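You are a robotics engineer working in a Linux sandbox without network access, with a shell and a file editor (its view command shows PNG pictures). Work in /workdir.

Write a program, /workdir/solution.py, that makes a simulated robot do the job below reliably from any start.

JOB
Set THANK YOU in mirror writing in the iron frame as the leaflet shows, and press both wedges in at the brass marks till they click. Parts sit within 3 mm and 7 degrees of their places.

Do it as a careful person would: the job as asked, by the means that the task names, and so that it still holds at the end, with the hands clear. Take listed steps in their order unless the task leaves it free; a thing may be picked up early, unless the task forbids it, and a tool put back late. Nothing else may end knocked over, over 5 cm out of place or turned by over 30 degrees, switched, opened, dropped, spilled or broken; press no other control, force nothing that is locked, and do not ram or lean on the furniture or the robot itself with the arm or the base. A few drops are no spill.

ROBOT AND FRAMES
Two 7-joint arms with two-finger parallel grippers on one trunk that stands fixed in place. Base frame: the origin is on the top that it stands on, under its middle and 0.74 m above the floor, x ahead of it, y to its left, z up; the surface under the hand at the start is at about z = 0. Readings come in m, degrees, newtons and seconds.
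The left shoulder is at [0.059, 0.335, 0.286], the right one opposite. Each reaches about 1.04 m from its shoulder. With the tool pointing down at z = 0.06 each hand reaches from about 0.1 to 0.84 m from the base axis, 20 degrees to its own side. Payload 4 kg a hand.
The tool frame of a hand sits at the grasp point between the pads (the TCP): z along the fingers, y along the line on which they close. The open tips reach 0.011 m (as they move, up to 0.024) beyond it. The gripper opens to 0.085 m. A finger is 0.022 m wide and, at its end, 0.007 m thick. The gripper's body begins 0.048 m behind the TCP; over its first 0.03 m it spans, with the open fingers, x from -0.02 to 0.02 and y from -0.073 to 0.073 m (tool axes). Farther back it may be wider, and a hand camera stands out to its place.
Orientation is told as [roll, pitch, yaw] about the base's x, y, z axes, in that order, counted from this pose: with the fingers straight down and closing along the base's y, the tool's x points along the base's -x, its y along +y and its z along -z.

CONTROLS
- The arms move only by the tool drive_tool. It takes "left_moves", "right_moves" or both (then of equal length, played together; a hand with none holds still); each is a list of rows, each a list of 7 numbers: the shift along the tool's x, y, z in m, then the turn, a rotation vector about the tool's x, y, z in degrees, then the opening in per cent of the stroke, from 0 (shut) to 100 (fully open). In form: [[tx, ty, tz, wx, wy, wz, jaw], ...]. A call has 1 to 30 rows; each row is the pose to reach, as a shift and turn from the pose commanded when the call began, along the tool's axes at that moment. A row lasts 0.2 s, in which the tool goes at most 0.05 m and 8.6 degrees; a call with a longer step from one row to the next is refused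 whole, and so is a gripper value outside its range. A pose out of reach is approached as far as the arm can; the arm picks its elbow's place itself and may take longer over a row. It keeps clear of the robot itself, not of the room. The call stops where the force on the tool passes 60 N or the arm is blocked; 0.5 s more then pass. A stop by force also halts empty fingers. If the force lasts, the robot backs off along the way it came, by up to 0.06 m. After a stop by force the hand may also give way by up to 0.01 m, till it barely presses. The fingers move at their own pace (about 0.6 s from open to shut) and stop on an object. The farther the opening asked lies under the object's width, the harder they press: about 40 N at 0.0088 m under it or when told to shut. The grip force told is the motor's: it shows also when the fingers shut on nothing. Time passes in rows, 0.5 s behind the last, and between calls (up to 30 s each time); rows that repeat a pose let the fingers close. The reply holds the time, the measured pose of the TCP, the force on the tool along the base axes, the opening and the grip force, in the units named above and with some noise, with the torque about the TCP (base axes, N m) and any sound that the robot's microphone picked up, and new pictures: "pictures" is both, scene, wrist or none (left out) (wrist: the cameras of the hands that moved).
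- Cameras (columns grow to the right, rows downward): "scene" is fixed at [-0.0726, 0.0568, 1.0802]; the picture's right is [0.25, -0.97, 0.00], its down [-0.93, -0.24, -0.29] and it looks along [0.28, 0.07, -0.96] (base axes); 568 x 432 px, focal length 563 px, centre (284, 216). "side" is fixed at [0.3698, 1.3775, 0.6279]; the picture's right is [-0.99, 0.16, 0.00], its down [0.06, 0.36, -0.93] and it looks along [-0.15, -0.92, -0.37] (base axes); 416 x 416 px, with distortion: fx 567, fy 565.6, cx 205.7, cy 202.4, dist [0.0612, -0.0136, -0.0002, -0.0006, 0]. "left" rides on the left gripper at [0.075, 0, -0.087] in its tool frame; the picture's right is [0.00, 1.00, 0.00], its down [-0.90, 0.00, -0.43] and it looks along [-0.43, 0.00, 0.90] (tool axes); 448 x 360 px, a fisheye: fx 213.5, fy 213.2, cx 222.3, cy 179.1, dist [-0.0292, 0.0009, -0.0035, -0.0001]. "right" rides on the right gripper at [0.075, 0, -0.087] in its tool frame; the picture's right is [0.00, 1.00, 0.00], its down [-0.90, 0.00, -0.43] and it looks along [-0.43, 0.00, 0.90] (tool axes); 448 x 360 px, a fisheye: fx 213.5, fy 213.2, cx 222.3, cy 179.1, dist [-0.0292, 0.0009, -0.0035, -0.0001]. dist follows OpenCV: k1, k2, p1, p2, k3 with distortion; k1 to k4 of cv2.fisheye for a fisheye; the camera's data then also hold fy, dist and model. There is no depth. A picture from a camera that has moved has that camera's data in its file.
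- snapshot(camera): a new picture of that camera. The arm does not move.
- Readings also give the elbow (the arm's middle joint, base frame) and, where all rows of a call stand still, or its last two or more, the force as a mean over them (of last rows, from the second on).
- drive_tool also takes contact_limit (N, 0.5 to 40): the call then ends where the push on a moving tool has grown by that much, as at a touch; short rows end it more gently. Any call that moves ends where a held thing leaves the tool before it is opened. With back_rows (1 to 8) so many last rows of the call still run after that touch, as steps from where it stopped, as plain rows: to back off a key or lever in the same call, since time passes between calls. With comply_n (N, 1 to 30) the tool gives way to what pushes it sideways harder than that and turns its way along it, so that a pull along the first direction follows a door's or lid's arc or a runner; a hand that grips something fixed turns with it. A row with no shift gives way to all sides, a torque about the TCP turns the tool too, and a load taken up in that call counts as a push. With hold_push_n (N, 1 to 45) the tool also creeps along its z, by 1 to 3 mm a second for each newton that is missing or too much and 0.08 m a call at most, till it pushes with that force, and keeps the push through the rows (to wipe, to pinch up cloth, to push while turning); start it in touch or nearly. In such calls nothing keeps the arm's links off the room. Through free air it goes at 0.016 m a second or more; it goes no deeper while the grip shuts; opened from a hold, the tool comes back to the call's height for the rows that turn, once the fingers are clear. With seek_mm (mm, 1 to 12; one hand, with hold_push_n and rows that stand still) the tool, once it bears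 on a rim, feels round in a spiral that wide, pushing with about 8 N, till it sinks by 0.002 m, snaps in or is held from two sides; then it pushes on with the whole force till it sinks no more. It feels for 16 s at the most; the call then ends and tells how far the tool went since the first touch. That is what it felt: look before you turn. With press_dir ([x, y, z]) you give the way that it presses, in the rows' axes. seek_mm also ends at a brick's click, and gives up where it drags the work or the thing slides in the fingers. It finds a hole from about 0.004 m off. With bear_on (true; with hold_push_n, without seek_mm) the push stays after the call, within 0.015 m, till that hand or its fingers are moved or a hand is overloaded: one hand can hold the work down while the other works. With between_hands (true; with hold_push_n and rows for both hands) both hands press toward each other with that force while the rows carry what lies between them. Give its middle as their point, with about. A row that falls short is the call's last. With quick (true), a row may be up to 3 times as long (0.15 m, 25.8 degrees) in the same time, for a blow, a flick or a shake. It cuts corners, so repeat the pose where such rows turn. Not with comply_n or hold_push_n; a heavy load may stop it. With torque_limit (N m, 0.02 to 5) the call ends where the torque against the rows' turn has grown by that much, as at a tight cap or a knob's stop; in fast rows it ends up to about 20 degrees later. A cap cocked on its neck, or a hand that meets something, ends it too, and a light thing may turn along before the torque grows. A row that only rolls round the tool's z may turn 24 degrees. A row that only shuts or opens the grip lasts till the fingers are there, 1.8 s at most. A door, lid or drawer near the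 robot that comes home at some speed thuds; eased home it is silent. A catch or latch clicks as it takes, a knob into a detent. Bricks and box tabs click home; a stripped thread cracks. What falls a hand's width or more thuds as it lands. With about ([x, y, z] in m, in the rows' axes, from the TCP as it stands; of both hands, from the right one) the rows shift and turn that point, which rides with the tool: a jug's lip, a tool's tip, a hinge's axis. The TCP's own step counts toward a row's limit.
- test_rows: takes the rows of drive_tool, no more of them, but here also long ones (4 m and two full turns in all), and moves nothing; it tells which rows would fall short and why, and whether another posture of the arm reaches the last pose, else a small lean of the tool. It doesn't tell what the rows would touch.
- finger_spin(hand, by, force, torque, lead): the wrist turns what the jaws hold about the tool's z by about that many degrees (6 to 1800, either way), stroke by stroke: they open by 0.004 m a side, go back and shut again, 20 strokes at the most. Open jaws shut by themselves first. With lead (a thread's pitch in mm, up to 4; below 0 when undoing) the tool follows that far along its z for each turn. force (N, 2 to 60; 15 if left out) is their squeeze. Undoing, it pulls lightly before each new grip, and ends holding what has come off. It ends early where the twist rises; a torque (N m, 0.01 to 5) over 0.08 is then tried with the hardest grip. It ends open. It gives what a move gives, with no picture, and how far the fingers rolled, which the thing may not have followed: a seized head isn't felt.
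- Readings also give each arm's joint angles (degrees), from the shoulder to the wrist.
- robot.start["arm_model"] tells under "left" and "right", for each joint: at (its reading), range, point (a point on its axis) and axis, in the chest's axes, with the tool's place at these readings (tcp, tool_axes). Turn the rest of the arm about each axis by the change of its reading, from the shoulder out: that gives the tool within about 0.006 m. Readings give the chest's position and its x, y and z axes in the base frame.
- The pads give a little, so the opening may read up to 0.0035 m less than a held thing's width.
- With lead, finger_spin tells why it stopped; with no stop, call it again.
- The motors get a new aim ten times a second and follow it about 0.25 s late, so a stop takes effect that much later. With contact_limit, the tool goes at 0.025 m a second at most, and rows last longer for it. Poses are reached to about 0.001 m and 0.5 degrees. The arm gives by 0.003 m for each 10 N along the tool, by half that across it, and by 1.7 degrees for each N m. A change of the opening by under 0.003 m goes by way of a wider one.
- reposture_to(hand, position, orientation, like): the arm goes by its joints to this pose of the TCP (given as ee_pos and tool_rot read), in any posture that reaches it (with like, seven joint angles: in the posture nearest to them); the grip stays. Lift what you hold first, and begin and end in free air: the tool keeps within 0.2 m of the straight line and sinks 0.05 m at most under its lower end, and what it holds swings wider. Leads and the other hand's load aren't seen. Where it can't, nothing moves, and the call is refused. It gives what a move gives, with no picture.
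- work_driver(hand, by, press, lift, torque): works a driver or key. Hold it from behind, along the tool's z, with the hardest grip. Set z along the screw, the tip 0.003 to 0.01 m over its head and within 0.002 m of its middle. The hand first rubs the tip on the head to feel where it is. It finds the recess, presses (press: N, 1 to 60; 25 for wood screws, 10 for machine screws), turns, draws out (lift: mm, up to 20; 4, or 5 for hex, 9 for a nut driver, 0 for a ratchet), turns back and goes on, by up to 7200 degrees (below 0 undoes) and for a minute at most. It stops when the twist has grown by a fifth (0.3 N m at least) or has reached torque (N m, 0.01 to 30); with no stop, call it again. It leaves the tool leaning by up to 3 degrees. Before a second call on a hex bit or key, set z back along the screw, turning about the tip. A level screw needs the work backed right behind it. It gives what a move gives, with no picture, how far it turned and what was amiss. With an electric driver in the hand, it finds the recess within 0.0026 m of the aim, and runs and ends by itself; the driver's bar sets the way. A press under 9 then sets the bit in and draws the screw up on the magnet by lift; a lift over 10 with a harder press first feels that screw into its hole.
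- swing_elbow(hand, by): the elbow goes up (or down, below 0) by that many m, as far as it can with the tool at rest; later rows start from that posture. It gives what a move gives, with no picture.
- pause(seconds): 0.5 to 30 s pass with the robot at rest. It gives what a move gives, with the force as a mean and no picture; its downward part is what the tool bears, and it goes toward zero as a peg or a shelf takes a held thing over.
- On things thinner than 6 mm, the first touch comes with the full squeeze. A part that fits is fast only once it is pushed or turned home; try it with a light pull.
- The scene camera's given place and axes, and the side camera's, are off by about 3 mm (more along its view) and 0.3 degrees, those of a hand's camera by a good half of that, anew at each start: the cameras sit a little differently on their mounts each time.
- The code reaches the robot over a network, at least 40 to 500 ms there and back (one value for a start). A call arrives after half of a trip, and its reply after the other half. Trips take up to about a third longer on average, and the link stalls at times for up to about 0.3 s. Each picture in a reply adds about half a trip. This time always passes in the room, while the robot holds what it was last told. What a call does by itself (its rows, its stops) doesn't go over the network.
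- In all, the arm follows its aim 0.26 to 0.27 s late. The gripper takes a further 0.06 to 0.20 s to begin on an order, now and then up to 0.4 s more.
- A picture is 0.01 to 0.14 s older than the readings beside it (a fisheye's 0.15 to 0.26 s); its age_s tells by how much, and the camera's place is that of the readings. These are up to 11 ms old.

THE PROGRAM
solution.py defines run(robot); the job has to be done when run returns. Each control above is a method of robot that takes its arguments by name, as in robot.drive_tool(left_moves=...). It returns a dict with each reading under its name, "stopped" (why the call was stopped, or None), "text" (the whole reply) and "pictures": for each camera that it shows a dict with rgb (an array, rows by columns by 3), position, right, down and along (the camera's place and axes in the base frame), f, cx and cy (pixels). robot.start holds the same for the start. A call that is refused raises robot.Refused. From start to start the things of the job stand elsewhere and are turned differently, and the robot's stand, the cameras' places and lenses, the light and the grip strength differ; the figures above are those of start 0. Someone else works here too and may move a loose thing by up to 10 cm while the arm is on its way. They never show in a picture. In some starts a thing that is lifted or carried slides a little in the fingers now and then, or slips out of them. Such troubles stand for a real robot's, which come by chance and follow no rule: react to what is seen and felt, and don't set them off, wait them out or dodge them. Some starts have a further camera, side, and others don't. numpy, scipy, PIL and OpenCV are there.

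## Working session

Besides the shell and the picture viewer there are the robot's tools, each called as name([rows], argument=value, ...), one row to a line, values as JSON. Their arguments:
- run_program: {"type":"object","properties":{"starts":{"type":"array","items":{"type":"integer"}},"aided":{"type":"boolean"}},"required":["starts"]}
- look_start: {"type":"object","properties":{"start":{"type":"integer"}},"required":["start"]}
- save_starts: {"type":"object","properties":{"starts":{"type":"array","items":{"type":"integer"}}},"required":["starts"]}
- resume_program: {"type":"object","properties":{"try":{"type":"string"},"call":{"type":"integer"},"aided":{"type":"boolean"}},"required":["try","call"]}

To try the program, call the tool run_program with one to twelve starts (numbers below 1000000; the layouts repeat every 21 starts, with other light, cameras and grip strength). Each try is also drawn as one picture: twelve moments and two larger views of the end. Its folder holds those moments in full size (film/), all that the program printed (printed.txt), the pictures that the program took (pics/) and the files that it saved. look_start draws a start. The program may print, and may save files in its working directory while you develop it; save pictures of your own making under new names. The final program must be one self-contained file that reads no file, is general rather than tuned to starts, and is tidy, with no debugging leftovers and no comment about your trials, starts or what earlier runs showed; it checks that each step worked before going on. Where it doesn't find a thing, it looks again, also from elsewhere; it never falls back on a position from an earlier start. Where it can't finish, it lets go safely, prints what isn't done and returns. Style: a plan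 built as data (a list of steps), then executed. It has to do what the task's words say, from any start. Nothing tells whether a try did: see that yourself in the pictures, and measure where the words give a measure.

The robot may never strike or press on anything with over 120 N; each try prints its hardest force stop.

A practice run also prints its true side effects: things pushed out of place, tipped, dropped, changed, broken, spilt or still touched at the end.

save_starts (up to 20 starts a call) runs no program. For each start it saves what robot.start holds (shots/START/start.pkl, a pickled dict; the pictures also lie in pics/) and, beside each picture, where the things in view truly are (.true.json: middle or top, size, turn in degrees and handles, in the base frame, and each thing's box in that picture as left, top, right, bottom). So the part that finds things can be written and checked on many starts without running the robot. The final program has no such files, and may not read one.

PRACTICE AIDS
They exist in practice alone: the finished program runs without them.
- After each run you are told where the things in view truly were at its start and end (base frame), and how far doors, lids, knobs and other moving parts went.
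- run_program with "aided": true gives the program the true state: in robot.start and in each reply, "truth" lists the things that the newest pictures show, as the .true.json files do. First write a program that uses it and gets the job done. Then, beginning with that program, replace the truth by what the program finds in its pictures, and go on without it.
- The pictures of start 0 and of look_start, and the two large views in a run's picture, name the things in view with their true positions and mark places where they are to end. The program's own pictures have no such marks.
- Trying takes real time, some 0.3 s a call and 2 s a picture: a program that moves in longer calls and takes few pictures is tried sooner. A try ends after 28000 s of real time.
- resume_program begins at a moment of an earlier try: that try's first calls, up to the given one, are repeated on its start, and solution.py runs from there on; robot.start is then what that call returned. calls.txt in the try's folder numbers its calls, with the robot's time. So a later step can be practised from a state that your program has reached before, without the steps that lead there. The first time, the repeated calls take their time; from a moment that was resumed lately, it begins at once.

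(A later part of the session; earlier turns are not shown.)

```bash
cd /workdir && wc -l src/*.py && cat src/e_arms.py
```

```text
    85 src/a_geometry.py
   107 src/b_shapes.py
   229 src/c_pictures.py
   262 src/d_room.py
   233 src/e_arms.py
   314 src/f_parts.py
   138 src/g_grips.py
   415 src/h_shop.py
   375 src/i_job.py
  2158 total


# ---------------------------------------------------------------- the arms

SHOULDERS = {"left": np.array([0.06, 0.33, 0.2857]), "right": np.array([0.06, -0.33, 0.2857])}
SIDES = {"left": 1, "right": -1}
UPPER_ARM, FOREARM, WRIST = 0.4208, 0.3143, 0.3093
STROKE, EMPTY = 85 * MM, 4 * MM  # the widest opening, and one in which there can be no part


class Trouble(Exception):
    """A move did not go as it should."""


def tip(opening):
    """How far the fingertips reach beyond the TCP."""
    return np.sqrt(0.0575 ** 2 - (opening / 2 - 0.0057) ** 2) - 0.033


def finger_boxes(opening):
    inside, end, boxes = opening / 2 / MM, tip(opening) / MM, []
    for side in (np.eye(4), pose(rotation=turn(Z, 180))):
        back = side @ pose(np.array([0, inside + 10.5, end - 6]) * MM, turn(X, 25))
        link = side @ pose(np.array([0, inside + 25.5, end - 51]) * MM, turn(X, 39.5 - 1.08 * inside))
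        boxes += [slab(side, (-11, 11), (inside, inside + 6), (end - 40, end)),
                  slab(back, (-11.5, 11.5), (-9, 0), (-46, 0)), slab(link, (-20, 20), (-25, 9), (-57, 8))]
    return boxes


def hand_boxes(opening):
    """Fingers, body, camera and wrist in the tool's axes, the bulky ones with a margin."""
    return finger_boxes(opening) + [slab(np.eye(4), *extent) for extent in (
        ((-24, 24), (-46, 46), (-95, -47)), ((-61, 45), (-44, 44), (-135, -73)), ((40, 106), (-30, 30), (-135, -73)),
        ((-46, 86), (-50, 50), (-190, -135)), ((-52, 52), (-60, 60), (-360, -190)))]


def joints_for(hand, poses):
    """Swing, lift, elbow and the three wrist angles that give these poses with the elbow at its highest."""
    poses = np.reshape(poses, (-1, 4, 4))
    x, y, z = (poses[:, :3, 3] - WRIST * poses[:, :3, 2] - SHOULDERS[hand]).T
    elbow = np.arccos(np.clip((x * x + y * y + z * z - UPPER_ARM ** 2 - FOREARM ** 2) / (2 * UPPER_ARM * FOREARM), -1, 1))
    swing = np.arctan2(y, x)
    lift = np.arctan2(np.hypot(x, y), z) - np.arctan2(FOREARM * np.sin(elbow), UPPER_ARM + FOREARM * np.cos(elbow))
    rest = Rotation.from_euler("ZY", np.column_stack([swing, lift + elbow])).inv().as_matrix() @ poses[:, :3, :3]
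    return np.degrees(np.column_stack([swing, lift, elbow, np.arctan2(rest[:, 1, 2], rest[:, 0, 2]),
                                       np.arccos(np.clip(rest[:, 2, 2], -1, 1)), np.arctan2(-rest[:, 2, 1], rest[:, 2, 0])]))


def poses_for(hand, joints):
    upper = Rotation.from_euler("ZY", joints[:, :2], degrees=True)
    lower = upper * Rotation.from_euler("Y", joints[:, 2:3], degrees=True)
    tool = lower * Rotation.from_euler("ZYZ", joints[:, 3:] + (0, 0, 180), degrees=True)
    places = SHOULDERS[hand] + UPPER_ARM * upper.apply(Z) + FOREARM * lower.apply(Z) + WRIST * tool.apply(Z)
    return np.array([pose(*both) for both in zip(places, tool.as_matrix())])


def reachable(hand, poses):
    joints = joints_for(hand, poses) * (SIDES[hand], 1, 1, 1, 1, 1)
    return ((joints > (-84, 3, 15, -110, 12, -162)) & (joints < (140, 100, 141, 110, 112, 162))).all(1)


def strain(hand, poses):
    """By how many degrees the joints are out of their easy range in each pose."""
    easy = (15 * SIDES[hand], 30, 95, 0, 60, 0)
    return np.maximum(np.abs(joints_for(hand, poses) - easy) - (80, 35, 35, 60, 38, 140), 0).sum(1)


def paced(path, step=0.04, angle=7.5):
    """Poses picked from a fine path, one for each row, easing in and out."""
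    lengths = np.cumsum([0] + [np.max(np.array(apart(a, b)) / (step, angle)) for a, b in zip(path, path[1:])])
    count = int(np.ceil(lengths[-1] + 1)) + (lengths[-1] > 0.7)
    speeds = np.minimum(1, 0.5 * np.minimum(np.arange(count) + 1, np.arange(count, 0, -1)))
    spots = np.interp(np.cumsum(speeds) / speeds.sum() * lengths[-1], lengths, np.arange(len(path)))
    starts = np.minimum(spots.astype(int), len(path) - 2)
    return [blend(path[k], path[k + 1], spot - k) for k, spot in zip(starts, spots)]


class Arm:
    """One arm with its gripper and camera. Both arms share one dict of the newest readings."""

    def __init__(self, robot, readings, hand):
        self.robot, self.readings, self.hand = robot, readings, hand
        self.asked = min(self.width, STROKE)
        self.lens = carry(inverse(self.pose), readings["pictures"][hand]["position"])
        self.mount = np.eye(4)
        self.load, self.grip = None, None
        self.twist = 15.0  # of the upper arm, as little as it could last be made

    def note(self, reply):
        """Takes in a reply's readings; what was heard adds up until a part is taken."""
        self.readings.update(reply, sounds=f"{self.readings.get('sounds', '')} {reply.get('heard', '')}".strip())

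    def reading(self, name):
        return np.array(self.readings[f"{self.hand}_{name}"], float)

    @property
    def pose(self):
        rotation = Rotation.from_euler("xyz", self.reading("tool_rot"), degrees=True).as_matrix()
        return pose(self.reading("ee_pos"), rotation @ FINGERS_DOWN)

    @property
    def width(self):
        return float(self.reading("width"))

    @property
    def reversed(self):
        """Whether the shoulder is bent over backwards, in which posture it cannot swing straight ahead."""
        return self.reading("joint angles")[1] < 0

    def boxes(self):
        """The hand and what it holds, in the tool's axes."""
        return hand_boxes(self.width) + [(self.grip, self.load.shape.half)] if self.load else hand_boxes(self.asked)

    def outline(self):
        """The whole arm as boxes in the room."""
        tool = self.pose
        boxes = [(tool @ frame, half) for frame, half in self.boxes()]
        joints = [SHOULDERS[self.hand], self.reading("elbow"), carry(tool, -WRIST * Z)]
        for a, b in zip(joints, joints[1:]):
            along = unit(b - a)
            side = unit(np.cross(Z + 0.01 * X, along))
            boxes.append((pose((a + b) / 2, np.column_stack([side, np.cross(along, side), along])),
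                          np.array([0.07, 0.055, np.linalg.norm(b - a) / 2 + 0.05])))
        return boxes

    def play(self, poses, **options):
        """Drives through poses, one to a row; returns why the arm stopped early, if it did."""
        start = self.pose
        for first in range(0, len(poses), 30):
            batch = poses[first:first + 30]
            steps = [inverse(start) @ goal for goal in batch]
            rows = [np.concatenate([step[:3, 3], turn_vector(step[:3, :3]), [100 * self.asked / STROKE]]).tolist()
                    for step in steps]
            self.note(self.robot.drive_tool(**{f"{self.hand}_moves": rows}, **options))
            if self.load and self.width < EMPTY:
                raise Trouble(f"the {kind_of(self.load.name)} has slipped out of the fingers")
            if self.readings["stopped"]:
                break
            start = batch[-1]
        return self.readings["stopped"]

    def follow(self, poses):
        stopped = self.play(poses)
        distance, angle = apart(self.pose, poses[-1])
        if stopped or distance > 0.012 or angle > 4:
            raise Trouble(f"the {self.hand} hand did not get to its goal ({stopped or 'it fell short'})")

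    def move(self, goal, step=0.03):
        self.follow(paced([self.pose, goal], step))

    def feel(self, goal, force, step=2 * MM):
        """Moves straight toward a pose until the hand meets this force; tells whether it did."""
        start = self.pose
        count = int(np.clip(np.ceil(np.max(np.array(apart(start, goal)) / (step, 3))), 1, 30))
        return bool(self.play([blend(start, goal, k / count) for k in range(1, count + 1)], contact_limit=force))

    def set_fingers(self, opening):
        self.asked = float(np.clip(opening, 0, STROKE))
        self.play([self.pose])

    def crossings(self, start, goal):
        """Two ways between poses: with the joints turning evenly, and the same with the TCP on a straight line."""
        first, last = joints_for(self.hand, [start, goal])
        if abs(first[5]) > 150:
            spin = self.reading("joint angles")[6] * SIDES[self.hand]
            first[5] = spin + wrap(first[5] - spin)
        even = poses_for(self.hand, np.linspace(first, last, int(np.abs(last - first).max() / 2) + 4))
        straight = even.copy()
        straight[:, :3, 3] = np.linspace(start[:3, 3], goal[:3, 3], len(even))
        smooth_enough = np.abs(np.diff(joints_for(self.hand, straight), axis=0)).max() < 6
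        return [straight, even] if smooth_enough and reachable(self.hand, straight[1:]).all() else [even]

    def route(self, start, goal, obstacles):
        """The legs of a way between poses (up, across and down) that keeps clear of the obstacles, or None."""
        boxes, choices = self.boxes(), []
        ends = np.minimum(clearance([start, goal], boxes, obstacles) - 2 * MM, 5 * MM)
        for height in min(start[2, 3], goal[2, 3]) + np.array([0, 0.03, 0.06, 0.1, 0.15, 0.22, 0.3]):
            up, over = (shifted(end, Z * max(height - end[2, 3], 0)) for end in (start, goal))
            rising, sinking = ([blend(a, b, k / 8) for k in range(9)] for a, b in ((start, up), (over, goal)))
            if not reachable(self.hand, over)[0] or any(
                    clearance(leg, boxes, obstacles).min() < least for leg, least in zip((rising, sinking), ends)):
                break
            for across in self.crossings(up, over):
                room = clearance(across, boxes, obstacles).min()
                legs = [rising] * int(height > start[2, 3]) + [across] + [sinking] * int(height > goal[2, 3])
                if room > 15 * MM:
                    return legs
                if room > max(ends.min(), -MM):
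                    choices.append((room - height / 50, legs))
        return max(choices, key=lambda choice: choice[0], default=(0, None))[1]

    def detour(self, goal, obstacles):
        """The legs of a way to a pose by way of a halt in free air, or None."""
        halts = np.array([pose(SHOULDERS[self.hand] * (1, 1, 0) + turn(Z, swing) @ (radius, 0, height), hand_turn(swing + spin))
                          for swing, radius, height, spin in itertools.product(
                              range(-75, 76, 25), (0.26, 0.38, 0.5), (0.13, 0.25, 0.38), (70, 125, 180, 235, 290))])
        halts = halts[reachable(self.hand, halts) & (clearance(halts, self.boxes(), obstacles) > 20 * MM)]
        ends = joints_for(self.hand, [self.pose, goal])
        lengths = np.linalg.norm(joints_for(self.hand, halts)[:, None] - ends, axis=-1).sum(1)
        for halt in halts[np.argsort(lengths)][:40]:
            first = self.route(self.pose, halt, obstacles)
            second = first and self.route(halt, goal, obstacles)
            if second:
                return first + second
        return None

    def travel(self, goal, obstacles):
        if abs(self.reading("joint angles")[2]) > self.twist + 10:
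            self.note(self.robot.swing_elbow(hand=self.hand, by=0.3))
            self.twist = np.clip(abs(self.reading("joint angles")[2]), 15, 35)
        legs = self.route(self.pose, goal, obstacles) or self.detour(goal, obstacles)
        if legs is None:
            raise Trouble(f"there is no clear way for the {self.hand} hand")
        self.follow([row for leg in legs for row in paced(leg)])

    def unwind(self):
        """Brings a reversed shoulder round; the upper arm has to stand nearly upright for it."""
        swing, lift, elbow, roll, pitch, spin = joints_for(self.hand, self.pose)[0].tolist()
        side = SIDES[self.hand]
        self.note(self.robot.reposture_to(hand=self.hand, position=self.reading("ee_pos").tolist(),
                                          orientation=self.reading("tool_rot").tolist(),
                                          like=[-side * swing, lift, 0, elbow, side * roll, pitch, side * spin]))

    def rest(self, seconds=0.5):
        self.note(self.robot.pause(seconds=seconds))

    def look(self):
        self.rest()
        picture = self.robot.snapshot(camera=self.hand)["pictures"][self.hand]
        tool = self.pose
        hidden = [box_corners(tool @ frame, half) for frame, half in finger_boxes(self.width)]
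        hidden.append(box_corners(*slab(tool, (-20, 20), (-75, 75), (-100, -58))))
        return View({**picture, "position": carry(tool, self.lens)}, self.mount, hidden)
```

```bash
cd /workdir && cat src/h_shop.py
```

```text
# ---------------------------------------------------------------- handling the parts

TABLE = ((-0.46, 0.46), (-0.32, 0.3))


class Shop:
    """The two arms, and what is known of the room and the parts."""

    def __init__(self, robot):
        self.robot, self.readings = robot, dict(robot.start)
        self.arms = [Arm(robot, self.readings, hand) for hand in HANDS]
        self.arm, self.parked = self.arms[0], []
        self.outlines = {arm: arm.outline() for arm in self.arms}  # where each arm waits while the other works
        self.room = self.finder = None
        self.parts, self.surveyed = [], False
        self.random, self.setbacks = np.random.default_rng(0), 0

    # ---- moving about

    def others(self, part):
        return [other for other in self.parts if other is not part]

    def things(self, arm, but=None):
        """All that stands on table and board for this arm to keep clear of."""
        idle, = (other for other in self.arms if other is not arm)
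        unknown = [] if self.surveyed else [slab(self.room.table, (-600, 600), (-400, 400), (0, 40))]
        return self.room.fittings() + [part.box for part in self.others(but)] + unknown + self.outlines[idle]

    def obstacles(self, arm):
        return self.room.ground() + self.things(arm)

    def park(self, arm):
        """Raises an arm out of the way, turned as far from the work as the walls allow."""
        spots = poses_for(arm.hand, np.array([(swing, 9, 52, 0, 110, 0) for swing in range(-80, 81, 10)]))
        x, y, _ = self.room.local(spots[:, :3, 3]).T
        free = (clearance(spots, hand_boxes(STROKE), self.room.upright()) >= FAR) & (y > -0.37) & (np.abs(x) < 0.5)
        self.arm = arm
        arm.travel(spots[np.argmax(np.hypot(x, y) * free)], self.obstacles(arm))
        if arm.reversed:
            arm.unwind()
        self.parked.append(arm)
        self.outlines[arm] = arm.outline()

    def go(self, arm, goal):
        for other in sorted(self.arms, key=lambda other: other is arm):
            if other not in self.parked and (other is not arm or arm.reversed and not arm.load):
                self.park(other)
        self.arm, self.parked = arm, [other for other in self.parked if other is not arm]
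        arm.travel(goal, self.obstacles(arm))

    def effort(self, arm, tools):
        """A rough cost, in degrees of joint travel, of bringing an arm to each tool pose."""
        travel = np.abs(joints_for(arm.hand, tools) - joints_for(arm.hand, arm.pose)).max(1)
        return travel + 5 * strain(arm.hand, tools) + 150 * (arm is not self.arm) + self.chance(len(travel))

    def handiest(self, tools):
        """The arm and the tool pose from among these that are the easiest to bring together."""
        costs = np.array([self.effort(arm, tools) + 1e4 * ~reachable(arm.hand, tools) for arm in self.arms])
        which, k = np.unravel_index(costs.argmin(), costs.shape)
        return self.arms[which], tools[k]

    def chance(self, count):
        """Random costs that grow with each setback, so that a new attempt differs from the last."""
        return self.random.uniform(0, 120 * min(self.setbacks, 4), count)

    # ---- looking

    def look(self):
        view = self.arm.look()
        self.room.hide_leaflet(view)
        return view

    def widest(self, arm, tool, least):
        """How far the fingers can open at a pose, to be out of the camera's way."""
        return next((opening for opening in (STROKE, 60 * MM)
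                     if clearance(tool, hand_boxes(opening), self.obstacles(arm))[0] > 6 * MM), least)

    def aim(self, point, distance, pitches, liking=lambda arm, tools, ways: 0, arms=None):
        """Brings a camera to a free spot at this distance from a point; tells whether there was one."""
        choices = []
        for arm in arms or self.arms:
            turns = np.array([hand_turn(yaw, pitch) for yaw in range(0, 360, 15) for pitch in pitches])
            ways = turns @ turn(Y, -14) @ -Z
            tools = np.array([pose(point + distance * way - rotation @ arm.lens, rotation)
                              for way, rotation in zip(ways, turns)])
            free = reachable(arm.hand, tools) & (clearance(tools, hand_boxes(STROKE), self.obstacles(arm)) > 12 * MM)
            sights = [pose(point + share * distance * way) for way in ways for share in (0.25, 0.5, 0.75)]
            clear = clearance(sights, [(np.eye(4), np.full(3, 8 * MM))], self.room.upright()).reshape(-1, 3).min(1) > 0
            costs = self.effort(arm, tools) + liking(arm, tools, ways)
            choices += [(cost, arm, tool) for cost, tool in zip(costs[free & clear], tools[free & clear])]
        if choices:
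            _, arm, tool = min(choices, key=lambda choice: choice[0])
            arm.asked = STROKE
            self.go(arm, tool)
        return bool(choices)

    def find_frame(self):
        """Finds the iron frame, draws both arms back and seats both hand cameras by the frame's rim."""
        guesses = [] if self.setbacks else frame_guesses(View(self.robot.start["pictures"]["scene"]))
        for _ in range(3):
            if guesses and guesses[0][0] > 0.05:
                break
            for arm in self.arms:
                arm.move(shifted(arm.pose, 0.05 * (Z - X)))
                self.outlines[arm] = arm.outline()
            pictures = (self.robot.snapshot(camera=camera)["pictures"][camera] for camera in ("scene", *HANDS))
            guesses = sorted(guesses + [guess for picture in pictures for guess in frame_guesses(View(picture))],
                             key=lambda guess: -guess[0])
        if not guesses:
            raise Trouble("the iron frame is not to be seen")
        self.room = Room(guesses[0][1])
        self.finder = Finder(self.room)
        self.park(min(self.arms, key=lambda arm: np.linalg.norm(arm.pose[:3, 3] - SHOULDERS[arm.hand])))

    def calibrate(self, arm):
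        """Looks at the frame from four sides; returns the frame's pose and the views."""
        views = []
        for spin, pitch in sorted(zip((-135, -45, 45, 135), (15, 0, 0, 15)),
                                  reverse=bool(joints_for(arm.hand, arm.pose)[0, 5] > 0)):
            if self.aim(self.room.at(0, 0, RIM), 0.17, [pitch],
                        lambda _, tools, ways: 10 * np.abs(joints_for(arm.hand, tools)[:, 5] - spin), [arm]):
                views.append(arm.look())
        frame, mount, share = fit_rim(views, on_marks(views, self.room.frame))
        if share < 0.3:
            raise Trouble(f"the {arm.hand} camera does not show the frame's rim")
        arm.mount = arm.mount @ mount
        return frame, [view.reseated(mount) for view in views]

    def follow_frame(self, view):
        """Notes where a view shows the frame, which is loose on its board."""
        frame, _, share = fit_rim([view], self.room.frame, play=0.01)
        if share > 0.25:
            self.room.frame = frame if apart(frame, self.room.frame)[0] > 2 * MM else blend(self.room.frame, frame, 0.5)

    def sweep(self, points, arms=None):
        """Views from above of points on the table."""
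        points, views = list(points), []
        while points:
            nearest = min(range(len(points)), key=lambda k: np.linalg.norm(points[k] - self.arm.pose[:3, 3]))
            if self.aim(points.pop(nearest), 0.25, (5, 15, 25), arms=arms):
                views.append(self.arm.look())
        return views

    def share_of(self, arm, points):
        """The points that lie better for this arm than for the other."""
        def awkward(one, point):
            return abs(np.linalg.norm(point[:2] - SHOULDERS[one.hand][:2]) - 0.38)
        return [point for point in points if min(self.arms, key=lambda one: awkward(one, point)) is arm]

    def survey(self, shift=0.0):
        """Looks over the whole table and adds the parts that are not known yet."""
        points = [self.room.at(x + shift, y + shift, 0) for x in (-0.27, -0.09, 0.09, 0.27) for y in (-0.16, 0.09)]
        views, frames = [], []
        for arm in sorted(self.arms, key=lambda arm: arm in self.parked):
            if not self.surveyed:
                frame, close = self.calibrate(arm)
                frames.append(frame)
                self.room.table = self.room.frame = blend(frames[0], frame, 0.5)
                views += close
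            views += self.sweep(self.share_of(arm, points), [arm])
        self.room.locate_leaflet(views)
        for view in views:
            self.room.hide_leaflet(view)
        self.parts += self.finder.discover(ColourMap(views, self.room, TABLE), views, self.parts)
        self.surveyed = True

    def search(self, place, reach=0.13):
        """Looks round a place for parts that are not known."""
        area = [np.clip((middle - reach, middle + reach), *limits) for middle, limits in zip(self.room.local(place), TABLE)]
        views = [self.look()] if self.aim(place * (1, 1, 0), 0.25, (5, 15, 25)) else []
        found = self.finder.discover(ColourMap(views, self.room, area), views, self.parts) if views else []
        self.parts += found
        if not found and np.linalg.norm(self.room.in_frame(place)[:2]) < reach:
            self.search_type()

    def search_type(self):
        """Looks aslant over the frame from both sides for a part that lies on top of the type."""
        views, middle = [], carry(self.room.frame, TYPE_TOP * Z)
        for side in (self.room.frame[:3, 1], -self.room.frame[:3, 1]):
            if self.aim(middle, 0.18, (-30, 55), lambda arm, tools, ways: -1000 * ways @ side):
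                views.append(self.look())
        for view in views:
            colours = ColourMap([view], self.room, np.outer(OUTER + 10 * MM, (-1, 1)), TYPE_TOP + 10 * MM)
            self.parts += filter(self.room.holds, self.finder.discover(colours, views, self.parts))

    def replace_part(self, part, new):
        self.parts = self.others(part) + ([new] if new else [])
        return new

    def distrust(self, part):
        """Has a part looked at anew before it is gripped."""
        self.replace_part(part, replace(part, studied=False, lead=0))

    def inspect(self, part):
        """Looks at a part from several sides until it is clear what it is and how it lies."""
        views, reading = [], None

        def variety(arm, tools, ways):
            known = [unit(view.eye - part.place) for view in views]
            facing = 250 * ways @ reading.pose[:3, 2] if reading and kind_of(part.name) == "block" else 0
            return 500 * np.max([ways @ way for way in known], axis=0) - facing if known else 0

        while len(views) < 5 and self.aim(part.place, 0.165, (-25, -10, 15, 45, 60) if views else (-10, 15, 40), variety):
            views.append(self.look())
            if len(views) == 1:
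                seen = self.finder.refit(part, views[0], self.others(part))
                if seen and seen.misfit > 5:
                    break
            else:
                reading = self.finder.read(kind_of(part.name), part.place, heading(part.pose[:, 0]), views,
                                           self.others(part), thorough=True)
                if reading and (reading.misfit > 0.6 or reading.misfit < 0.3 and reading.lead > 0.35):
                    break
        if reading is None or reading.misfit > 0.45:
            self.replace_part(part, None)
            self.search(part.place)
            raise Trouble(f"the {kind_of(part.name)} is not as it was seen")
        return self.replace_part(part, replace(reading, studied=True))

    # ---- taking and putting

    def setting_hold(self, part, tools, goal):
        """A hold from among these that takes a part straight to its goal, or None."""
        choices, width = [], 2 * part.shape.half[1]
        for arm, gap in itertools.product(self.arms, (6 * MM, 3 * MM)):
            room = leeway(arm.hand, part.pose @ tools, width, gap, hover_height(part.pose, part.shape),
                          self.room, self.things(arm, but=part), [part.box])
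            costs = (self.effort(arm, part.pose @ tools) + self.effort(arm, goal @ tools) / 2
                     + 100 * np.maximum(5 - room / MM, 0))
            good = (room > 1.5 * MM) & reachable(arm.hand, goal @ tools) & reachable(arm.hand, lifted(goal @ tools, 0.06))
            choices += [(costs[k], Hold(arm, tools[k], width, gap, goal)) for k in np.flatnonzero(good)]
        return min(choices, key=lambda choice: choice[0], default=(0, None))[1]

    def free_spots(self, part):
        """Open places on the board or the table, the handiest first."""
        points = plane(self.room.table, np.arange(-0.36, 0.37, 0.015), np.arange(-0.26, 0.09, 0.015)).reshape(-1, 3)
        spots = np.array([pose(point + self.room.level(point) * Z, self.room.table[:3, :3]) for point in points])
        x, y, _ = np.abs(self.room.local(points) - (*np.mean(BOARD, axis=1) * MM, 0)).T
        edge = np.abs(np.maximum(x - np.ptp(BOARD[0]) / 2 * MM, y - np.ptp(BOARD[1]) / 2 * MM))
        things = self.room.fittings() + [other.box for other in self.others(part)]
        room = clearance(spots, [slab(np.eye(4), (-30, 30), (-30, 30), (0, 60))], things)
        from_part, from_frame = (np.linalg.norm(points - place, axis=1) for place in (part.place, self.room.frame[:3, 3]))
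        costs = from_part / 2 + from_frame - 8 * room
        costs[(room < 2 * MM) | (edge < 28 * MM)] = np.inf
        chosen = []
        while len(chosen) < 45 and costs.min() < np.inf:
            chosen.append(spots[costs.argmin()])
            costs[np.linalg.norm(points - points[costs.argmin()], axis=1) < 40 * MM] = np.inf
        return chosen

    def resting_goal(self, part, hold, rest, spots, onward):
        """A pose on an open spot in which this hold can leave a part resting so, fit for an onward grip; or None."""
        arm, choices = hold.arm, []
        things = self.things(arm, but=part)
        for rank, spot in enumerate(spots):
            goals = np.array([spot @ standing(part.shape, turn(Z, yaw) @ rest) for yaw in range(0, 360, 15)])
            height = hover_height(goals[0], part.shape)

            def cost(width, tools):
                room = leeway(arm.hand, tools, width, 6 * MM, height, self.room, things)
                return np.where(room > 3.9 * MM, 3 * strain(arm.hand, tools), np.inf)

            tools = goals @ hold.tool
            costs = cost(hold.width, tools)
            costs[clearance(goals, [(np.eye(4), part.shape.half)], things) < 20 * MM] = np.inf
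            costs[[any(self.room.level(corner) != spot[2, 3] for corner in box_corners(goal, part.shape.half + 6 * MM))
                   for goal in goals]] = np.inf
            if onward and costs.min() < np.inf:
                costs += np.min([np.max([cost(width, goals @ tool) for tool in group], axis=0) for width, group in onward], axis=0)
            costs += np.abs(joints_for(arm.hand, tools) - joints_for(arm.hand, part.pose @ hold.tool)).max(1)
            costs += 10 * rank + self.chance(len(costs))
            choices += [(costs.min(), goals[costs.argmin()])] * int(costs.min() < np.inf)
            if len(choices) == 3:
                break
        return min(choices, key=lambda choice: choice[0], default=(0, None))[1]

    def turning_holds(self, part, skew):
        """The holds that can lift a part and leave it on one of its faces: score, hold and that way of resting."""
        height, choices = hover_height(part.pose, part.shape), []
        for (width, tools, firmness), arm, gap in itertools.product(all_grips(part), self.arms, (6 * MM, 3 * MM)):
            gap += np.median(part.shape.half) * np.sin(np.radians(abs(skew)))
            coming = skewed(part.pose @ tools, width, skew)
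            room = leeway(arm.hand, coming, width, gap, height, self.room, self.things(arm, but=part), [part.box])
            if room.max() <= 0:
                continue
            worth = firmness + 0.2 * np.minimum(room / MM, 5) - self.effort(arm, coming) / 800 - slant(coming)
            for rest in REST_TURNS:
                good = room > 0
                good[good] = workable(part.shape, rest, tools[good], width)
                scores = worth - slant(pose(rotation=rest) @ tools) - 1.3 * flips_left(part.name, rest) - abs(skew) / 20
                choices += [(scores[k], Hold(arm, tools[k], width, gap, skew=skew), rest)
                            for k in best_by_turn(tools, scores, good)]
        return choices

    def turning_hold(self, part):
        """A hold that brings a part to an open spot, as near to upright as it can; or None."""
        spots = self.free_spots(part)
        for skews in ([0], [-12, 12, -22, 22, -30, 30]):
            choices = [choice for skew in skews for choice in self.turning_holds(part, skew)]
            for _, hold, rest in sorted(choices, key=lambda choice: -choice[0])[:30]:
                hold.goal = self.resting_goal(part, hold, rest, spots, next_grips(part.name, rest))
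                if hold.goal is not None:
                    return hold
        return None

    def approach(self, part, hold):
        """Hovers over a part and looks once more; returns the part as it is now seen."""
        hover = lifted(hold.coming_to(part), hover_height(part.pose, part.shape))
        hold.arm.asked = self.widest(hold.arm, hover, hold.width + 2 * hold.gap)
        self.go(hold.arm, hover)
        view = self.look()
        seen = self.finder.refit(part, view, self.others(part))
        if seen is None:
            return part
        if seen.misfit > 0.35 or apart(seen.pose, part.pose)[0] > 4 * MM or apart(seen.pose, part.pose)[1] > 8:
            self.replace_part(part, None)
            self.search(part.place)
            raise Trouble(f"the {kind_of(part.name)} has moved")
        if not part.studied:
            anew = self.finder.read(kind_of(part.name), seen.place, heading(seen.pose[:, 0]), seen.views, self.others(part))
            if anew and (differ(part, anew) or not anew.plain):
                self.replace_part(part, anew)
                raise Trouble(f"the {kind_of(part.name)} looks different from near by")
        return self.replace_part(part, seen)

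    def take(self, part, hold):
        """Grips a part and lifts it."""
        part, arm = self.approach(part, hold), hold.arm
        tool, height = hold.coming_to(part), hover_height(part.pose, part.shape)
        arm.asked = hold.width + 2 * hold.gap
        arm.move(lifted(tool, height - 25 * MM))
        blocked = arm.feel(lifted(tool, 5 * MM), 4, step=5 * MM) or arm.feel(tool, 4, step=2.5 * MM)
        if blocked and apart(arm.pose, tool)[0] > 2 * MM:
            self.distrust(part)
            arm.move(lifted(tool, height))
            raise Trouble(f"the fingers met something over the {kind_of(part.name)}")
        if hold.skew:
            arm.set_fingers(hold.width + 6 * MM)
            arm.feel(shifted(arm.pose, (2 * MM - hold.gap) * np.sin(np.radians(abs(hold.skew))) * Z), 2, step=MM)
        arm.set_fingers(0)
        if not -4 * MM < arm.width - hold.width < (1.5 + abs(hold.skew) / 3) * MM:
            missed = arm.width
            self.distrust(part)
            arm.set_fingers(max(missed, hold.width) + 2 * hold.gap)
            arm.move(lifted(tool, height))
            raise Trouble(f"the fingers shut to {missed / MM:.0f} mm on the {kind_of(part.name)}")
        self.replace_part(part, None)
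        arm.load, arm.grip, self.readings["sounds"] = part, inverse(hold.tool), ""
        arm.grip[[0, 2], 3] = carry(inverse(arm.pose), part.place)[[0, 2]]
        arm.move(lifted(arm.pose, height))

    @property
    def clicked(self):
        """Whether a click has been heard since the last part was taken."""
        return any(word in self.readings["sounds"] for word in ("snap", "click"))

    def check_grip(self):
        """Looks at the held part and notes if it has slid in the fingers."""
        arm, view = self.arm, self.look()
        tool, shape = arm.pose, arm.load.shape
        patches = self.finder.patches([view], shape, tool @ arm.grip, self.parts, margin=12 * MM)
        if arm.width < EMPTY:
            raise Trouble(f"the {kind_of(arm.load.name)} has slipped out of the fingers")
        if not patches:
            return
        scale = np.degrees(MM / shape.radius)

        def placed(values):
            return tool @ pose(arm.grip[:3, 3] + (values[0] * MM, 0, values[1] * MM), turn(Y, values[2] * scale) @ arm.grip[:3, :3])

        seen = descend(patches, shape, placed, 3, COARSE + SHARP, prior=0.05)
        distance, angle = apart(seen, tool @ arm.grip)
        if (distance > 3.5 * MM or angle > 3) and misfit(patches, shape, seen) < 0.6 * misfit(patches, shape, tool @ arm.grip):
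            arm.grip = inverse(tool) @ seen

    def bring(self, goal, height):
        """Carries the held part to a height over a pose."""
        self.go(self.arm, shifted(goal @ inverse(self.arm.grip), height * Z))
        self.check_grip()

    def let_go(self, gap, height=55 * MM):
        """Opens the fingers and draws them up; returns the part where it was left."""
        arm = self.arm
        part, arm.load = Part(arm.load.name, arm.pose @ arm.grip), None
        self.parts.append(part)
        arm.set_fingers(max(2 * np.abs(arm.grip[1, :3]) @ part.shape.half, arm.width) + 2 * gap)
        arm.follow([lifted(arm.pose, rise) for rise in (3 * MM, 7 * MM, 13 * MM, (13 * MM + height) / 2, height)])
        return part

    def put_down(self, goal):
        """Stands the held part on an open spot and looks how it came to rest."""
        arm, height = self.arm, hover_height(goal, self.arm.load.shape)
        self.bring(goal, 45 * MM)
        tool = goal @ inverse(arm.grip)
        arm.move(shifted(tool, 30 * MM * Z))
        if not arm.feel(shifted(tool, 4 * MM * Z), 3, step=5 * MM):
            arm.feel(shifted(tool, -5 * MM * Z), 2, step=MM)
        part = self.let_go(6 * MM, height)
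        arm.set_fingers(self.widest(arm, arm.pose, arm.asked))
        seen = self.finder.read(kind_of(part.name), part.place, heading(part.pose[:, 0]), [self.look()], self.others(part))
        self.replace_part(part, seen if seen and seen.plain else part)

    def put_aside(self):
        """Puts the held part down on an open spot, turned as little as can be."""
        arm = self.arm
        part = replace(arm.load, pose=arm.pose @ arm.grip)
        hold, spots = Hold(arm, inverse(arm.grip), arm.width, 0), self.free_spots(part)
        for rest in sorted(REST_TURNS, key=lambda rest: -rest[2] @ part.pose[2, :3])[:2]:
            for onward in (next_grips(part.name, rest), []):
                goal = self.resting_goal(part, hold, rest, spots, onward)
                if goal is not None:
                    return self.put_down(goal)
        raise Trouble(f"there is no room to put the {kind_of(part.name)} down")
```

```bash
cd /workdir && cat src/i_job.py
```

```text
# ---------------------------------------------------------------- the job

ROWS = (("K", "N", "A", "H", "T"), ("heart", "U", "O", "Y", "heart"))  # from the left, seen from the brass marks
ATTEMPTS, TROUBLES = 8, 40  # setbacks borne in one step, and in all
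NUDGE = 2.0  # a push from the side, in N, that leaves the frame where it is


@dataclass(frozen=True)
class Step:
    """One part to be set, with the middle of its place in the frame's axes."""
    name: str
    x: float
    y: float
    depth: float  # how far down from its top the fingers may hold it
    action: str  # how it is put in
    finish: str = ""  # how it is pressed home

    def __str__(self):
        return f"{self.name} at {self.x / MM:.0f}, {self.y / MM:.0f} mm"


def build_plan():
    """The leaflet's steps in their order: a row, a bar, a row, a bar, the wedges."""
    plan, far = [], INNER[1]
    for row, depth in zip(ROWS, (10 * MM, 6.5 * MM)):
        left = -INNER[0]
        for name in row:
            half = SHAPES[name].half
            action = "close_row" if left + 3 * half[0] > INNER[0] else "set_block"
            plan.append(Step(name, left + half[0], far - half[1], depth, action))
            left += 2 * half[0]
        far -= 2 * SHAPES[row[0]].half[1]
        plan.append(Step("bar", 0.0, far - SHAPES["bar"].half[1], 6 * MM, "set_bar", "press_bar"))
        far -= 2 * SHAPES["bar"].half[1]
    return plan + [Step("wedge", x, (far - INNER[1]) / 2, 9 * MM, "set_wedge", "press_wedge") for x in MARKS]


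class Job:
    def __init__(self, robot, plan):
        self.shop, self.plan = Shop(robot), plan
        self.done = []  # the parts that are set, in the plan's order
        self.disturbed = False  # something may have knocked them
        self.lost = None  # where the hand was when a part slipped out, until that has been looked for
        self.troubles = (Trouble, robot.Refused, ValueError, LookupError, cv2.error)  # the last three from a useless picture

    def place_of(self, step):
        return self.shop.room.frame @ pose((step.x, step.y, FLOOR + SHAPES[step.name].half[2]))

    def along(self, x=0.0, y=0.0, z=0.0):
        """A shift in mm along the frame's axes."""
        return self.shop.room.frame[:3, :3] @ (x, y, z) * MM

    def offset(self, step, frame):
        """How far a pose is from a step's place, in mm along the frame's axes."""
        return carry(inverse(self.place_of(step)), frame[:3, 3]) / MM

    def in_place(self, step, part):
        """Whether a part is set. A block may lag, since the next ones push it to the left and the bar pushes it back."""
        x, y, z = self.offset(step, part.pose)
        right, short = {"set_block": (10, 2), "close_row": (0, 2)}.get(step.action, (0, 0))
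        return (part.name == step.name and -2.8 < x < 2.8 + right and -2.5 - short < y < 2.5 and abs(z) < 2.5
                and turn_off(step.name, part.pose, self.place_of(step)) < 5)

    def loose(self):
        return [part for part in self.shop.parts if part not in self.done]

    # ---- fetching

    def choose(self, name):
        """The loose part to work on next in order to get one of this name upright."""
        shop = self.shop
        for look_again in (self.survey_anew, shop.search_type, None):
            loose = [part for part in self.loose() if kind_of(part.name) == kind_of(name)]
            known = [part for part in loose if part.plain or part.studied and part.tilt < 45]
            wanted = [part for part in known if part.name == name] or [part for part in loose if part not in known]
            if wanted:
                return min(wanted, key=lambda part: (part.name != name, part.studied and not part.upright,
                                                     np.linalg.norm(shop.room.in_frame(part.place))))
            if look_again:
                look_again()
        raise Trouble(f"no {name} is to be found")

    def survey_anew(self):
        self.shop.parts = list(self.done)
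        self.shop.survey(shift=0.03 * (self.shop.setbacks % 3 - 1))

    def move_out(self, part):
        """Brings a part to an open spot, and nearer to upright."""
        hold = self.shop.turning_hold(part)
        if hold is None:
            self.shop.distrust(part)
            raise Trouble(f"there is no way to grip the {kind_of(part.name)}")
        self.shop.take(part, hold)
        self.shop.put_down(hold.goal)

    def fetch(self, step):
        """Takes the part for a step, after turning it upright if need be; returns the pose it is to end in."""
        shop = self.shop
        for _ in range(16):
            part = self.choose(step.name)
            if part in self.strays():
                raise Trouble(f"a {kind_of(part.name)} lies loose in the frame")
            if not (part.plain or part.studied):
                shop.inspect(part)
                continue
            ways = symmetries(step.name) if part.upright and part.name == step.name else []
            for same in (same for same in ways if (part.pose[:3, :3] @ same)[2, 2] > 0):
                tools = pose(rotation=same) @ setting_grips(step.name, step.depth)
                hold = shop.setting_hold(part, tools, self.place_of(step) @ pose(rotation=same.T))
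                if hold:
                    shop.take(part, hold)
                    return hold.goal
            self.move_out(part)
        raise Trouble(f"the {step.name} does not come upright")

    # ---- setting

    def lag(self):
        """By how many mm the parts set last still stand to the right of and short of their places."""
        offsets = [(0, 0, 0)] + [self.offset(step, part.pose) for step, part in zip(self.plan, self.done)]
        return max(offsets[-1][0], 0), max(-min(y for _, y, _ in offsets[-5:]), 0)

    def lower(self, goal):
        """Brings the held part straight down to a pose, where it must meet nothing."""
        arm = self.shop.arm
        tool = goal @ inverse(arm.grip)
        arm.move(shifted(tool, (TYPE_TOP + 5 * MM + arm.load.shape.half[2] - goal[2, 3]) * Z))
        if arm.feel(tool, 3, step=3 * MM) and arm.pose[2, 3] > tool[2, 3] + 2 * MM:
            raise Trouble(f"the {arm.load.name} met something on its way down")

    def nudge(self, x=0.0, y=0.0, force=NUDGE):
        """Moves the hand sideways by up to so many mm along the frame's axes, until it meets something."""
        arm = self.shop.arm
        arm.feel(shifted(arm.pose, self.along(x, y)), force, step=0.7 * MM)

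    def sink(self, step, force, depth):
        """Moves the held part down until it meets this force; returns how many mm it is then over its place."""
        arm = self.shop.arm
        arm.feel(shifted(arm.pose, self.along(z=-depth)), force, step=1.5 * MM)
        return self.offset(step, arm.pose @ arm.grip)[2]

    def set_block(self, step, goal):
        """A block comes down clear of the others, and is slid to the back and to the left."""
        right, short = self.lag()
        self.shop.bring(goal, 40 * MM)
        self.lower(shifted(goal, self.along(4 + right, -2.5 - short, 2)))
        self.nudge(y=6 + short)
        self.nudge(x=-8 - right, y=-0.3)
        self.sink(step, 6, 8)
        return self.shop.let_go(2 * MM)

    def close_row(self, step, goal):
        """The last block pushes the row together from over the rim and goes down along its neighbour."""
        arm, (right, short) = self.shop.arm, self.lag()
        self.shop.bring(goal, 40 * MM)
        self.lower(shifted(goal, self.along(4 + right, -1.5 - short, 14.5)))
        for lean in (0.8, 1.4, 0.2, 1.8):
            self.nudge(x=-10 - right)
            arm.move(shifted(arm.pose, self.along(x=-lean)))
            height = self.sink(step, 9, 26)
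            if height < 5.5:
                arm.move(shifted(arm.pose, self.along(x=lean, z=1.5)))
                for force in (NUDGE, NUDGE + 0.5, NUDGE + 1):
                    behind = -self.offset(step, arm.pose @ arm.grip)[1]
                    if behind > 1.2 or force == NUDGE:
                        self.nudge(y=max(behind, 0) + 1.5, force=force)
                return self.shop.let_go(2 * MM)
            arm.move(shifted(arm.pose, self.along(2 + lean, -0.7, 14.5 - height)))
        raise Trouble("the last block does not go into the row")

    def set_bar(self, step, goal):
        """The fingers have to stay over the row, so the bar goes in left end first and slips down the last bit."""
        shop, arm, place = self.shop, self.shop.arm, self.place_of(step)
        shop.bring(shifted(goal, self.along(y=-22)), 40 * MM)
        same, foot, low = inverse(place) @ goal, SHAPES["bar"].half * (-1, 0, -1), RIM - 5 * MM
        x, _, z = carry(same @ inverse(arm.grip), tip(arm.width) * Z) - foot
        dip = np.degrees(np.arcsin((TYPE_TOP + 1.5 * MM - low) / np.hypot(x, z)) - np.arctan2(z, x))
        dipped = place @ pose(foot + (low - FLOOR) * Z, turn(Y, -dip)) @ pose(-foot) @ same
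        self.lower(shifted(dipped, self.along(4, -4.5 - self.lag()[1] / 2)))
        self.nudge(y=9)
        self.nudge(x=-9, y=-0.3)
        return shop.let_go(2 * MM, 18 * MM)

    def set_wedge(self, step, goal):
        """A wedge is stood in the gap behind its brass mark."""
        self.shop.bring(goal, 40 * MM)
        self.lower(shifted(goal, self.along(y=-self.lag()[1] / 2, z=15)))
        if self.sink(step, 8, 23) > 9:
            raise Trouble("the wedge does not go into the gap")
        return self.shop.let_go(3 * MM, 30 * MM)

    def touch(self, x, y, height, force):
        """Comes down with the shut fingertips on something of about this height; returns where they stop."""
        shop = self.shop
        tools = np.array([shop.room.frame @ pose((x, y, height + tip(0)), hand_turn(yaw)) for yaw in (0, 180)])
        arm, tool = shop.handiest(tools)
        arm.set_fingers(0)
        shop.go(arm, shifted(tool, 25 * MM * Z))
        if not arm.feel(shifted(tool, 3 * MM * Z), force, step=3 * MM):
            arm.feel(shifted(tool, -6 * MM * Z), force, step=MM)
        return arm.pose[2, 3] - tip(0)

    def press_bar(self, step):
        """Presses the bar's right end down, and strokes it off the rim if it has caught there."""
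        top = FLOOR + 2 * SHAPES["bar"].half[2]
        for push in (2.5, 3.5, 4.5, 0):
            height, arm = self.touch(0.04, step.y - 7.5 * MM, top, 6), self.shop.arm
            if height < top + 2.5 * MM:
                return arm.move(lifted(arm.pose, 50 * MM))
            arm.follow([shifted(arm.pose, self.along(x, 0, -push)) for x in (0, 0, -1, -2, -3, -4, -5)])
            arm.move(lifted(arm.pose, 15 * MM))
        raise Trouble("the bar does not lie flat")

    def press_wedge(self, step):
        """Presses on a wedge, harder each time, until it has been heard to click."""
        shop, top = self.shop, FLOOR + 2 * SHAPES["wedge"].half[2]
        height, arm = self.touch(step.x, step.y, top, 8), shop.arm
        if height < top - 2.5 * MM:
            raise Trouble("the wedge does not stand upright in the gap")
        for force in (15, 25, 40):
            if not shop.clicked:
                arm.feel(shifted(arm.pose, -15 * MM * Z), force, step=MM)
        arm.play(paced([arm.pose, lifted(arm.pose, 20 * MM)]))
        arm.move(lifted(arm.pose, 30 * MM))
        if not shop.clicked:
            raise Trouble("the wedge has not clicked")

    # ---- checking

    def locate(self, step, part, view):
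        """Notes where a view shows a part that is in the frame; tells whether it is in its place."""
        shop, place = self.shop, self.place_of(step)
        shifts = (0, 5, 10) if kind_of(step.name) == "block" else (0,)
        readings = [shop.finder.refit(Part(step.name, shifted(place, self.along(x))), view, shop.others(part)) for x in shifts]
        seen = min(filter(None, readings), key=fit_of, default=None)
        if seen is None or seen.misfit > 0.35:
            return False
        part.name, part.pose = seen.name, seen.pose
        return self.in_place(step, part)

    def overlook(self):
        """A view of the frame from above."""
        shop = self.shop
        if not shop.aim(carry(shop.room.frame, RIM * Z), 0.19, (5, 15, 25)):
            raise Trouble("there is no way to look at the frame")
        view = shop.look()
        shop.follow_frame(view)
        return view

    def check(self, step, part):
        """Looks, if need be twice, whether a part that was just set is in its place."""
        shop = self.shop
        shop.arm.set_fingers(STROKE)
        view = shop.look()
        shop.follow_frame(view)
        if not (self.locate(step, part, view) or self.locate(step, part, self.overlook())
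                or part.studied and self.in_place(step, part)):
            shop.distrust(part)
            raise Trouble(f"the {step.name} is not in its place")
        self.done.append(part)

    def misplaced(self):
        """Looks at the blocks and wedges that are set, between which the bars lie in the shade;
        returns the numbers of the steps whose parts are not in their places."""
        numbers = [k for k, part in enumerate(self.done) if part.name != "bar"]
        for _ in range(2):
            if numbers:
                view = self.overlook()
                numbers = sorted(k for k in reversed(numbers) if not self.locate(self.plan[k], self.done[k], view))
        return numbers

    def strays(self):
        return list(filter(self.shop.room.holds, self.loose()))

    def clear_frame(self):
        """Takes out what lies loose in the frame, and sees whether the row under way has suffered."""
        shop = self.shop
        for _ in range(16):
            part = max(self.strays(), key=lambda part: shop.room.in_frame(part.place) @ (1, -1, 10), default=None)
            if part is None:
                break
            self.disturbed = True
            if part.studied:
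                self.move_out(part)
            else:
                shop.inspect(part)
        if self.disturbed:
            knocked = [k for k in self.misplaced() if all(kind_of(part.name) == "block" for part in self.done[k:])]
            self.disturbed = False
            if knocked:
                while len(self.done) > knocked[0]:
                    shop.distrust(self.done.pop())
                raise Trouble(f"the {self.plan[knocked[0]].name} has been knocked out of its place")

    def landed(self, step):
        """A loose part that has come to lie just where a step wants it, or None."""
        for part in self.strays():
            if not part.studied:
                self.shop.inspect(part)
        return next((part for part in self.strays() if self.in_place(step, part)), None)

    # ---- working through the plan

    def carry_out(self, step):
        part = self.landed(step)
        if part is None:
            self.clear_frame()
            part = getattr(self, step.action)(step, self.fetch(step))
        if step.finish:
            getattr(self, step.finish)(step)
        self.check(step, part)

    def recover(self):
        """After a trouble: puts down what the hand still holds, or looks for what it has lost."""
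        shop, arm = self.shop, self.shop.arm
        arm.rest()
        tool = arm.pose
        if arm.load and arm.width < EMPTY:
            arm.load, self.lost = None, tool[:3, 3]
            arm.set_fingers(2 * EMPTY)
        self.disturbed |= bool(self.done) and np.linalg.norm(shop.room.in_frame(tool[:3, 3])[:2]) < 0.15
        if tool[2, 3] < 0.09:
            arm.move(lifted(tool, 0.1 - tool[2, 3]))
        if arm.load:
            shop.put_aside()
        if self.lost is not None:
            shop.search(self.lost, reach=0.18)
            self.lost = None

    def work(self):
        """Goes through the plan, trying a step anew after each trouble."""
        shop, count = self.shop, 0
        while len(self.done) < len(self.plan) and shop.setbacks < ATTEMPTS and count < TROUBLES:
            try:
                if shop.setbacks:
                    self.recover()
                if not shop.surveyed:
                    shop.find_frame()
                    shop.survey()
                self.carry_out(self.plan[len(self.done)])
                shop.setbacks = 0
            except self.troubles as trouble:
                print(f"{self.plan[len(self.done)]}: {trouble}")
                shop.setbacks, count = shop.setbacks + 1, count + 1

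    def let_down(self):
        """Lets go safely of a part that is still held."""
        arm = self.shop.arm
        if arm.load:
            arm.feel(shifted(arm.pose, -arm.pose[2, 3] * Z), 3, step=8 * MM)
            self.shop.let_go(6 * MM)

    def report(self):
        for k in self.misplaced():
            print(f"not seen in its place: {self.plan[k]}")

    def end(self):
        """Frees the hands, looks the work over once more and tells what is not done."""
        shop = self.shop
        actions = [self.recover] * bool(shop.arm.load) + [self.let_down, self.report, lambda: shop.park(shop.arm)]
        for action in actions if shop.room else []:
            try:
                action()
            except self.troubles as trouble:
                print(trouble)
        for step in self.plan[len(self.done):]:
            print(f"not done: {step}")


def run(robot):
    job = Job(robot, build_plan())
    job.work()
    job.end()
```

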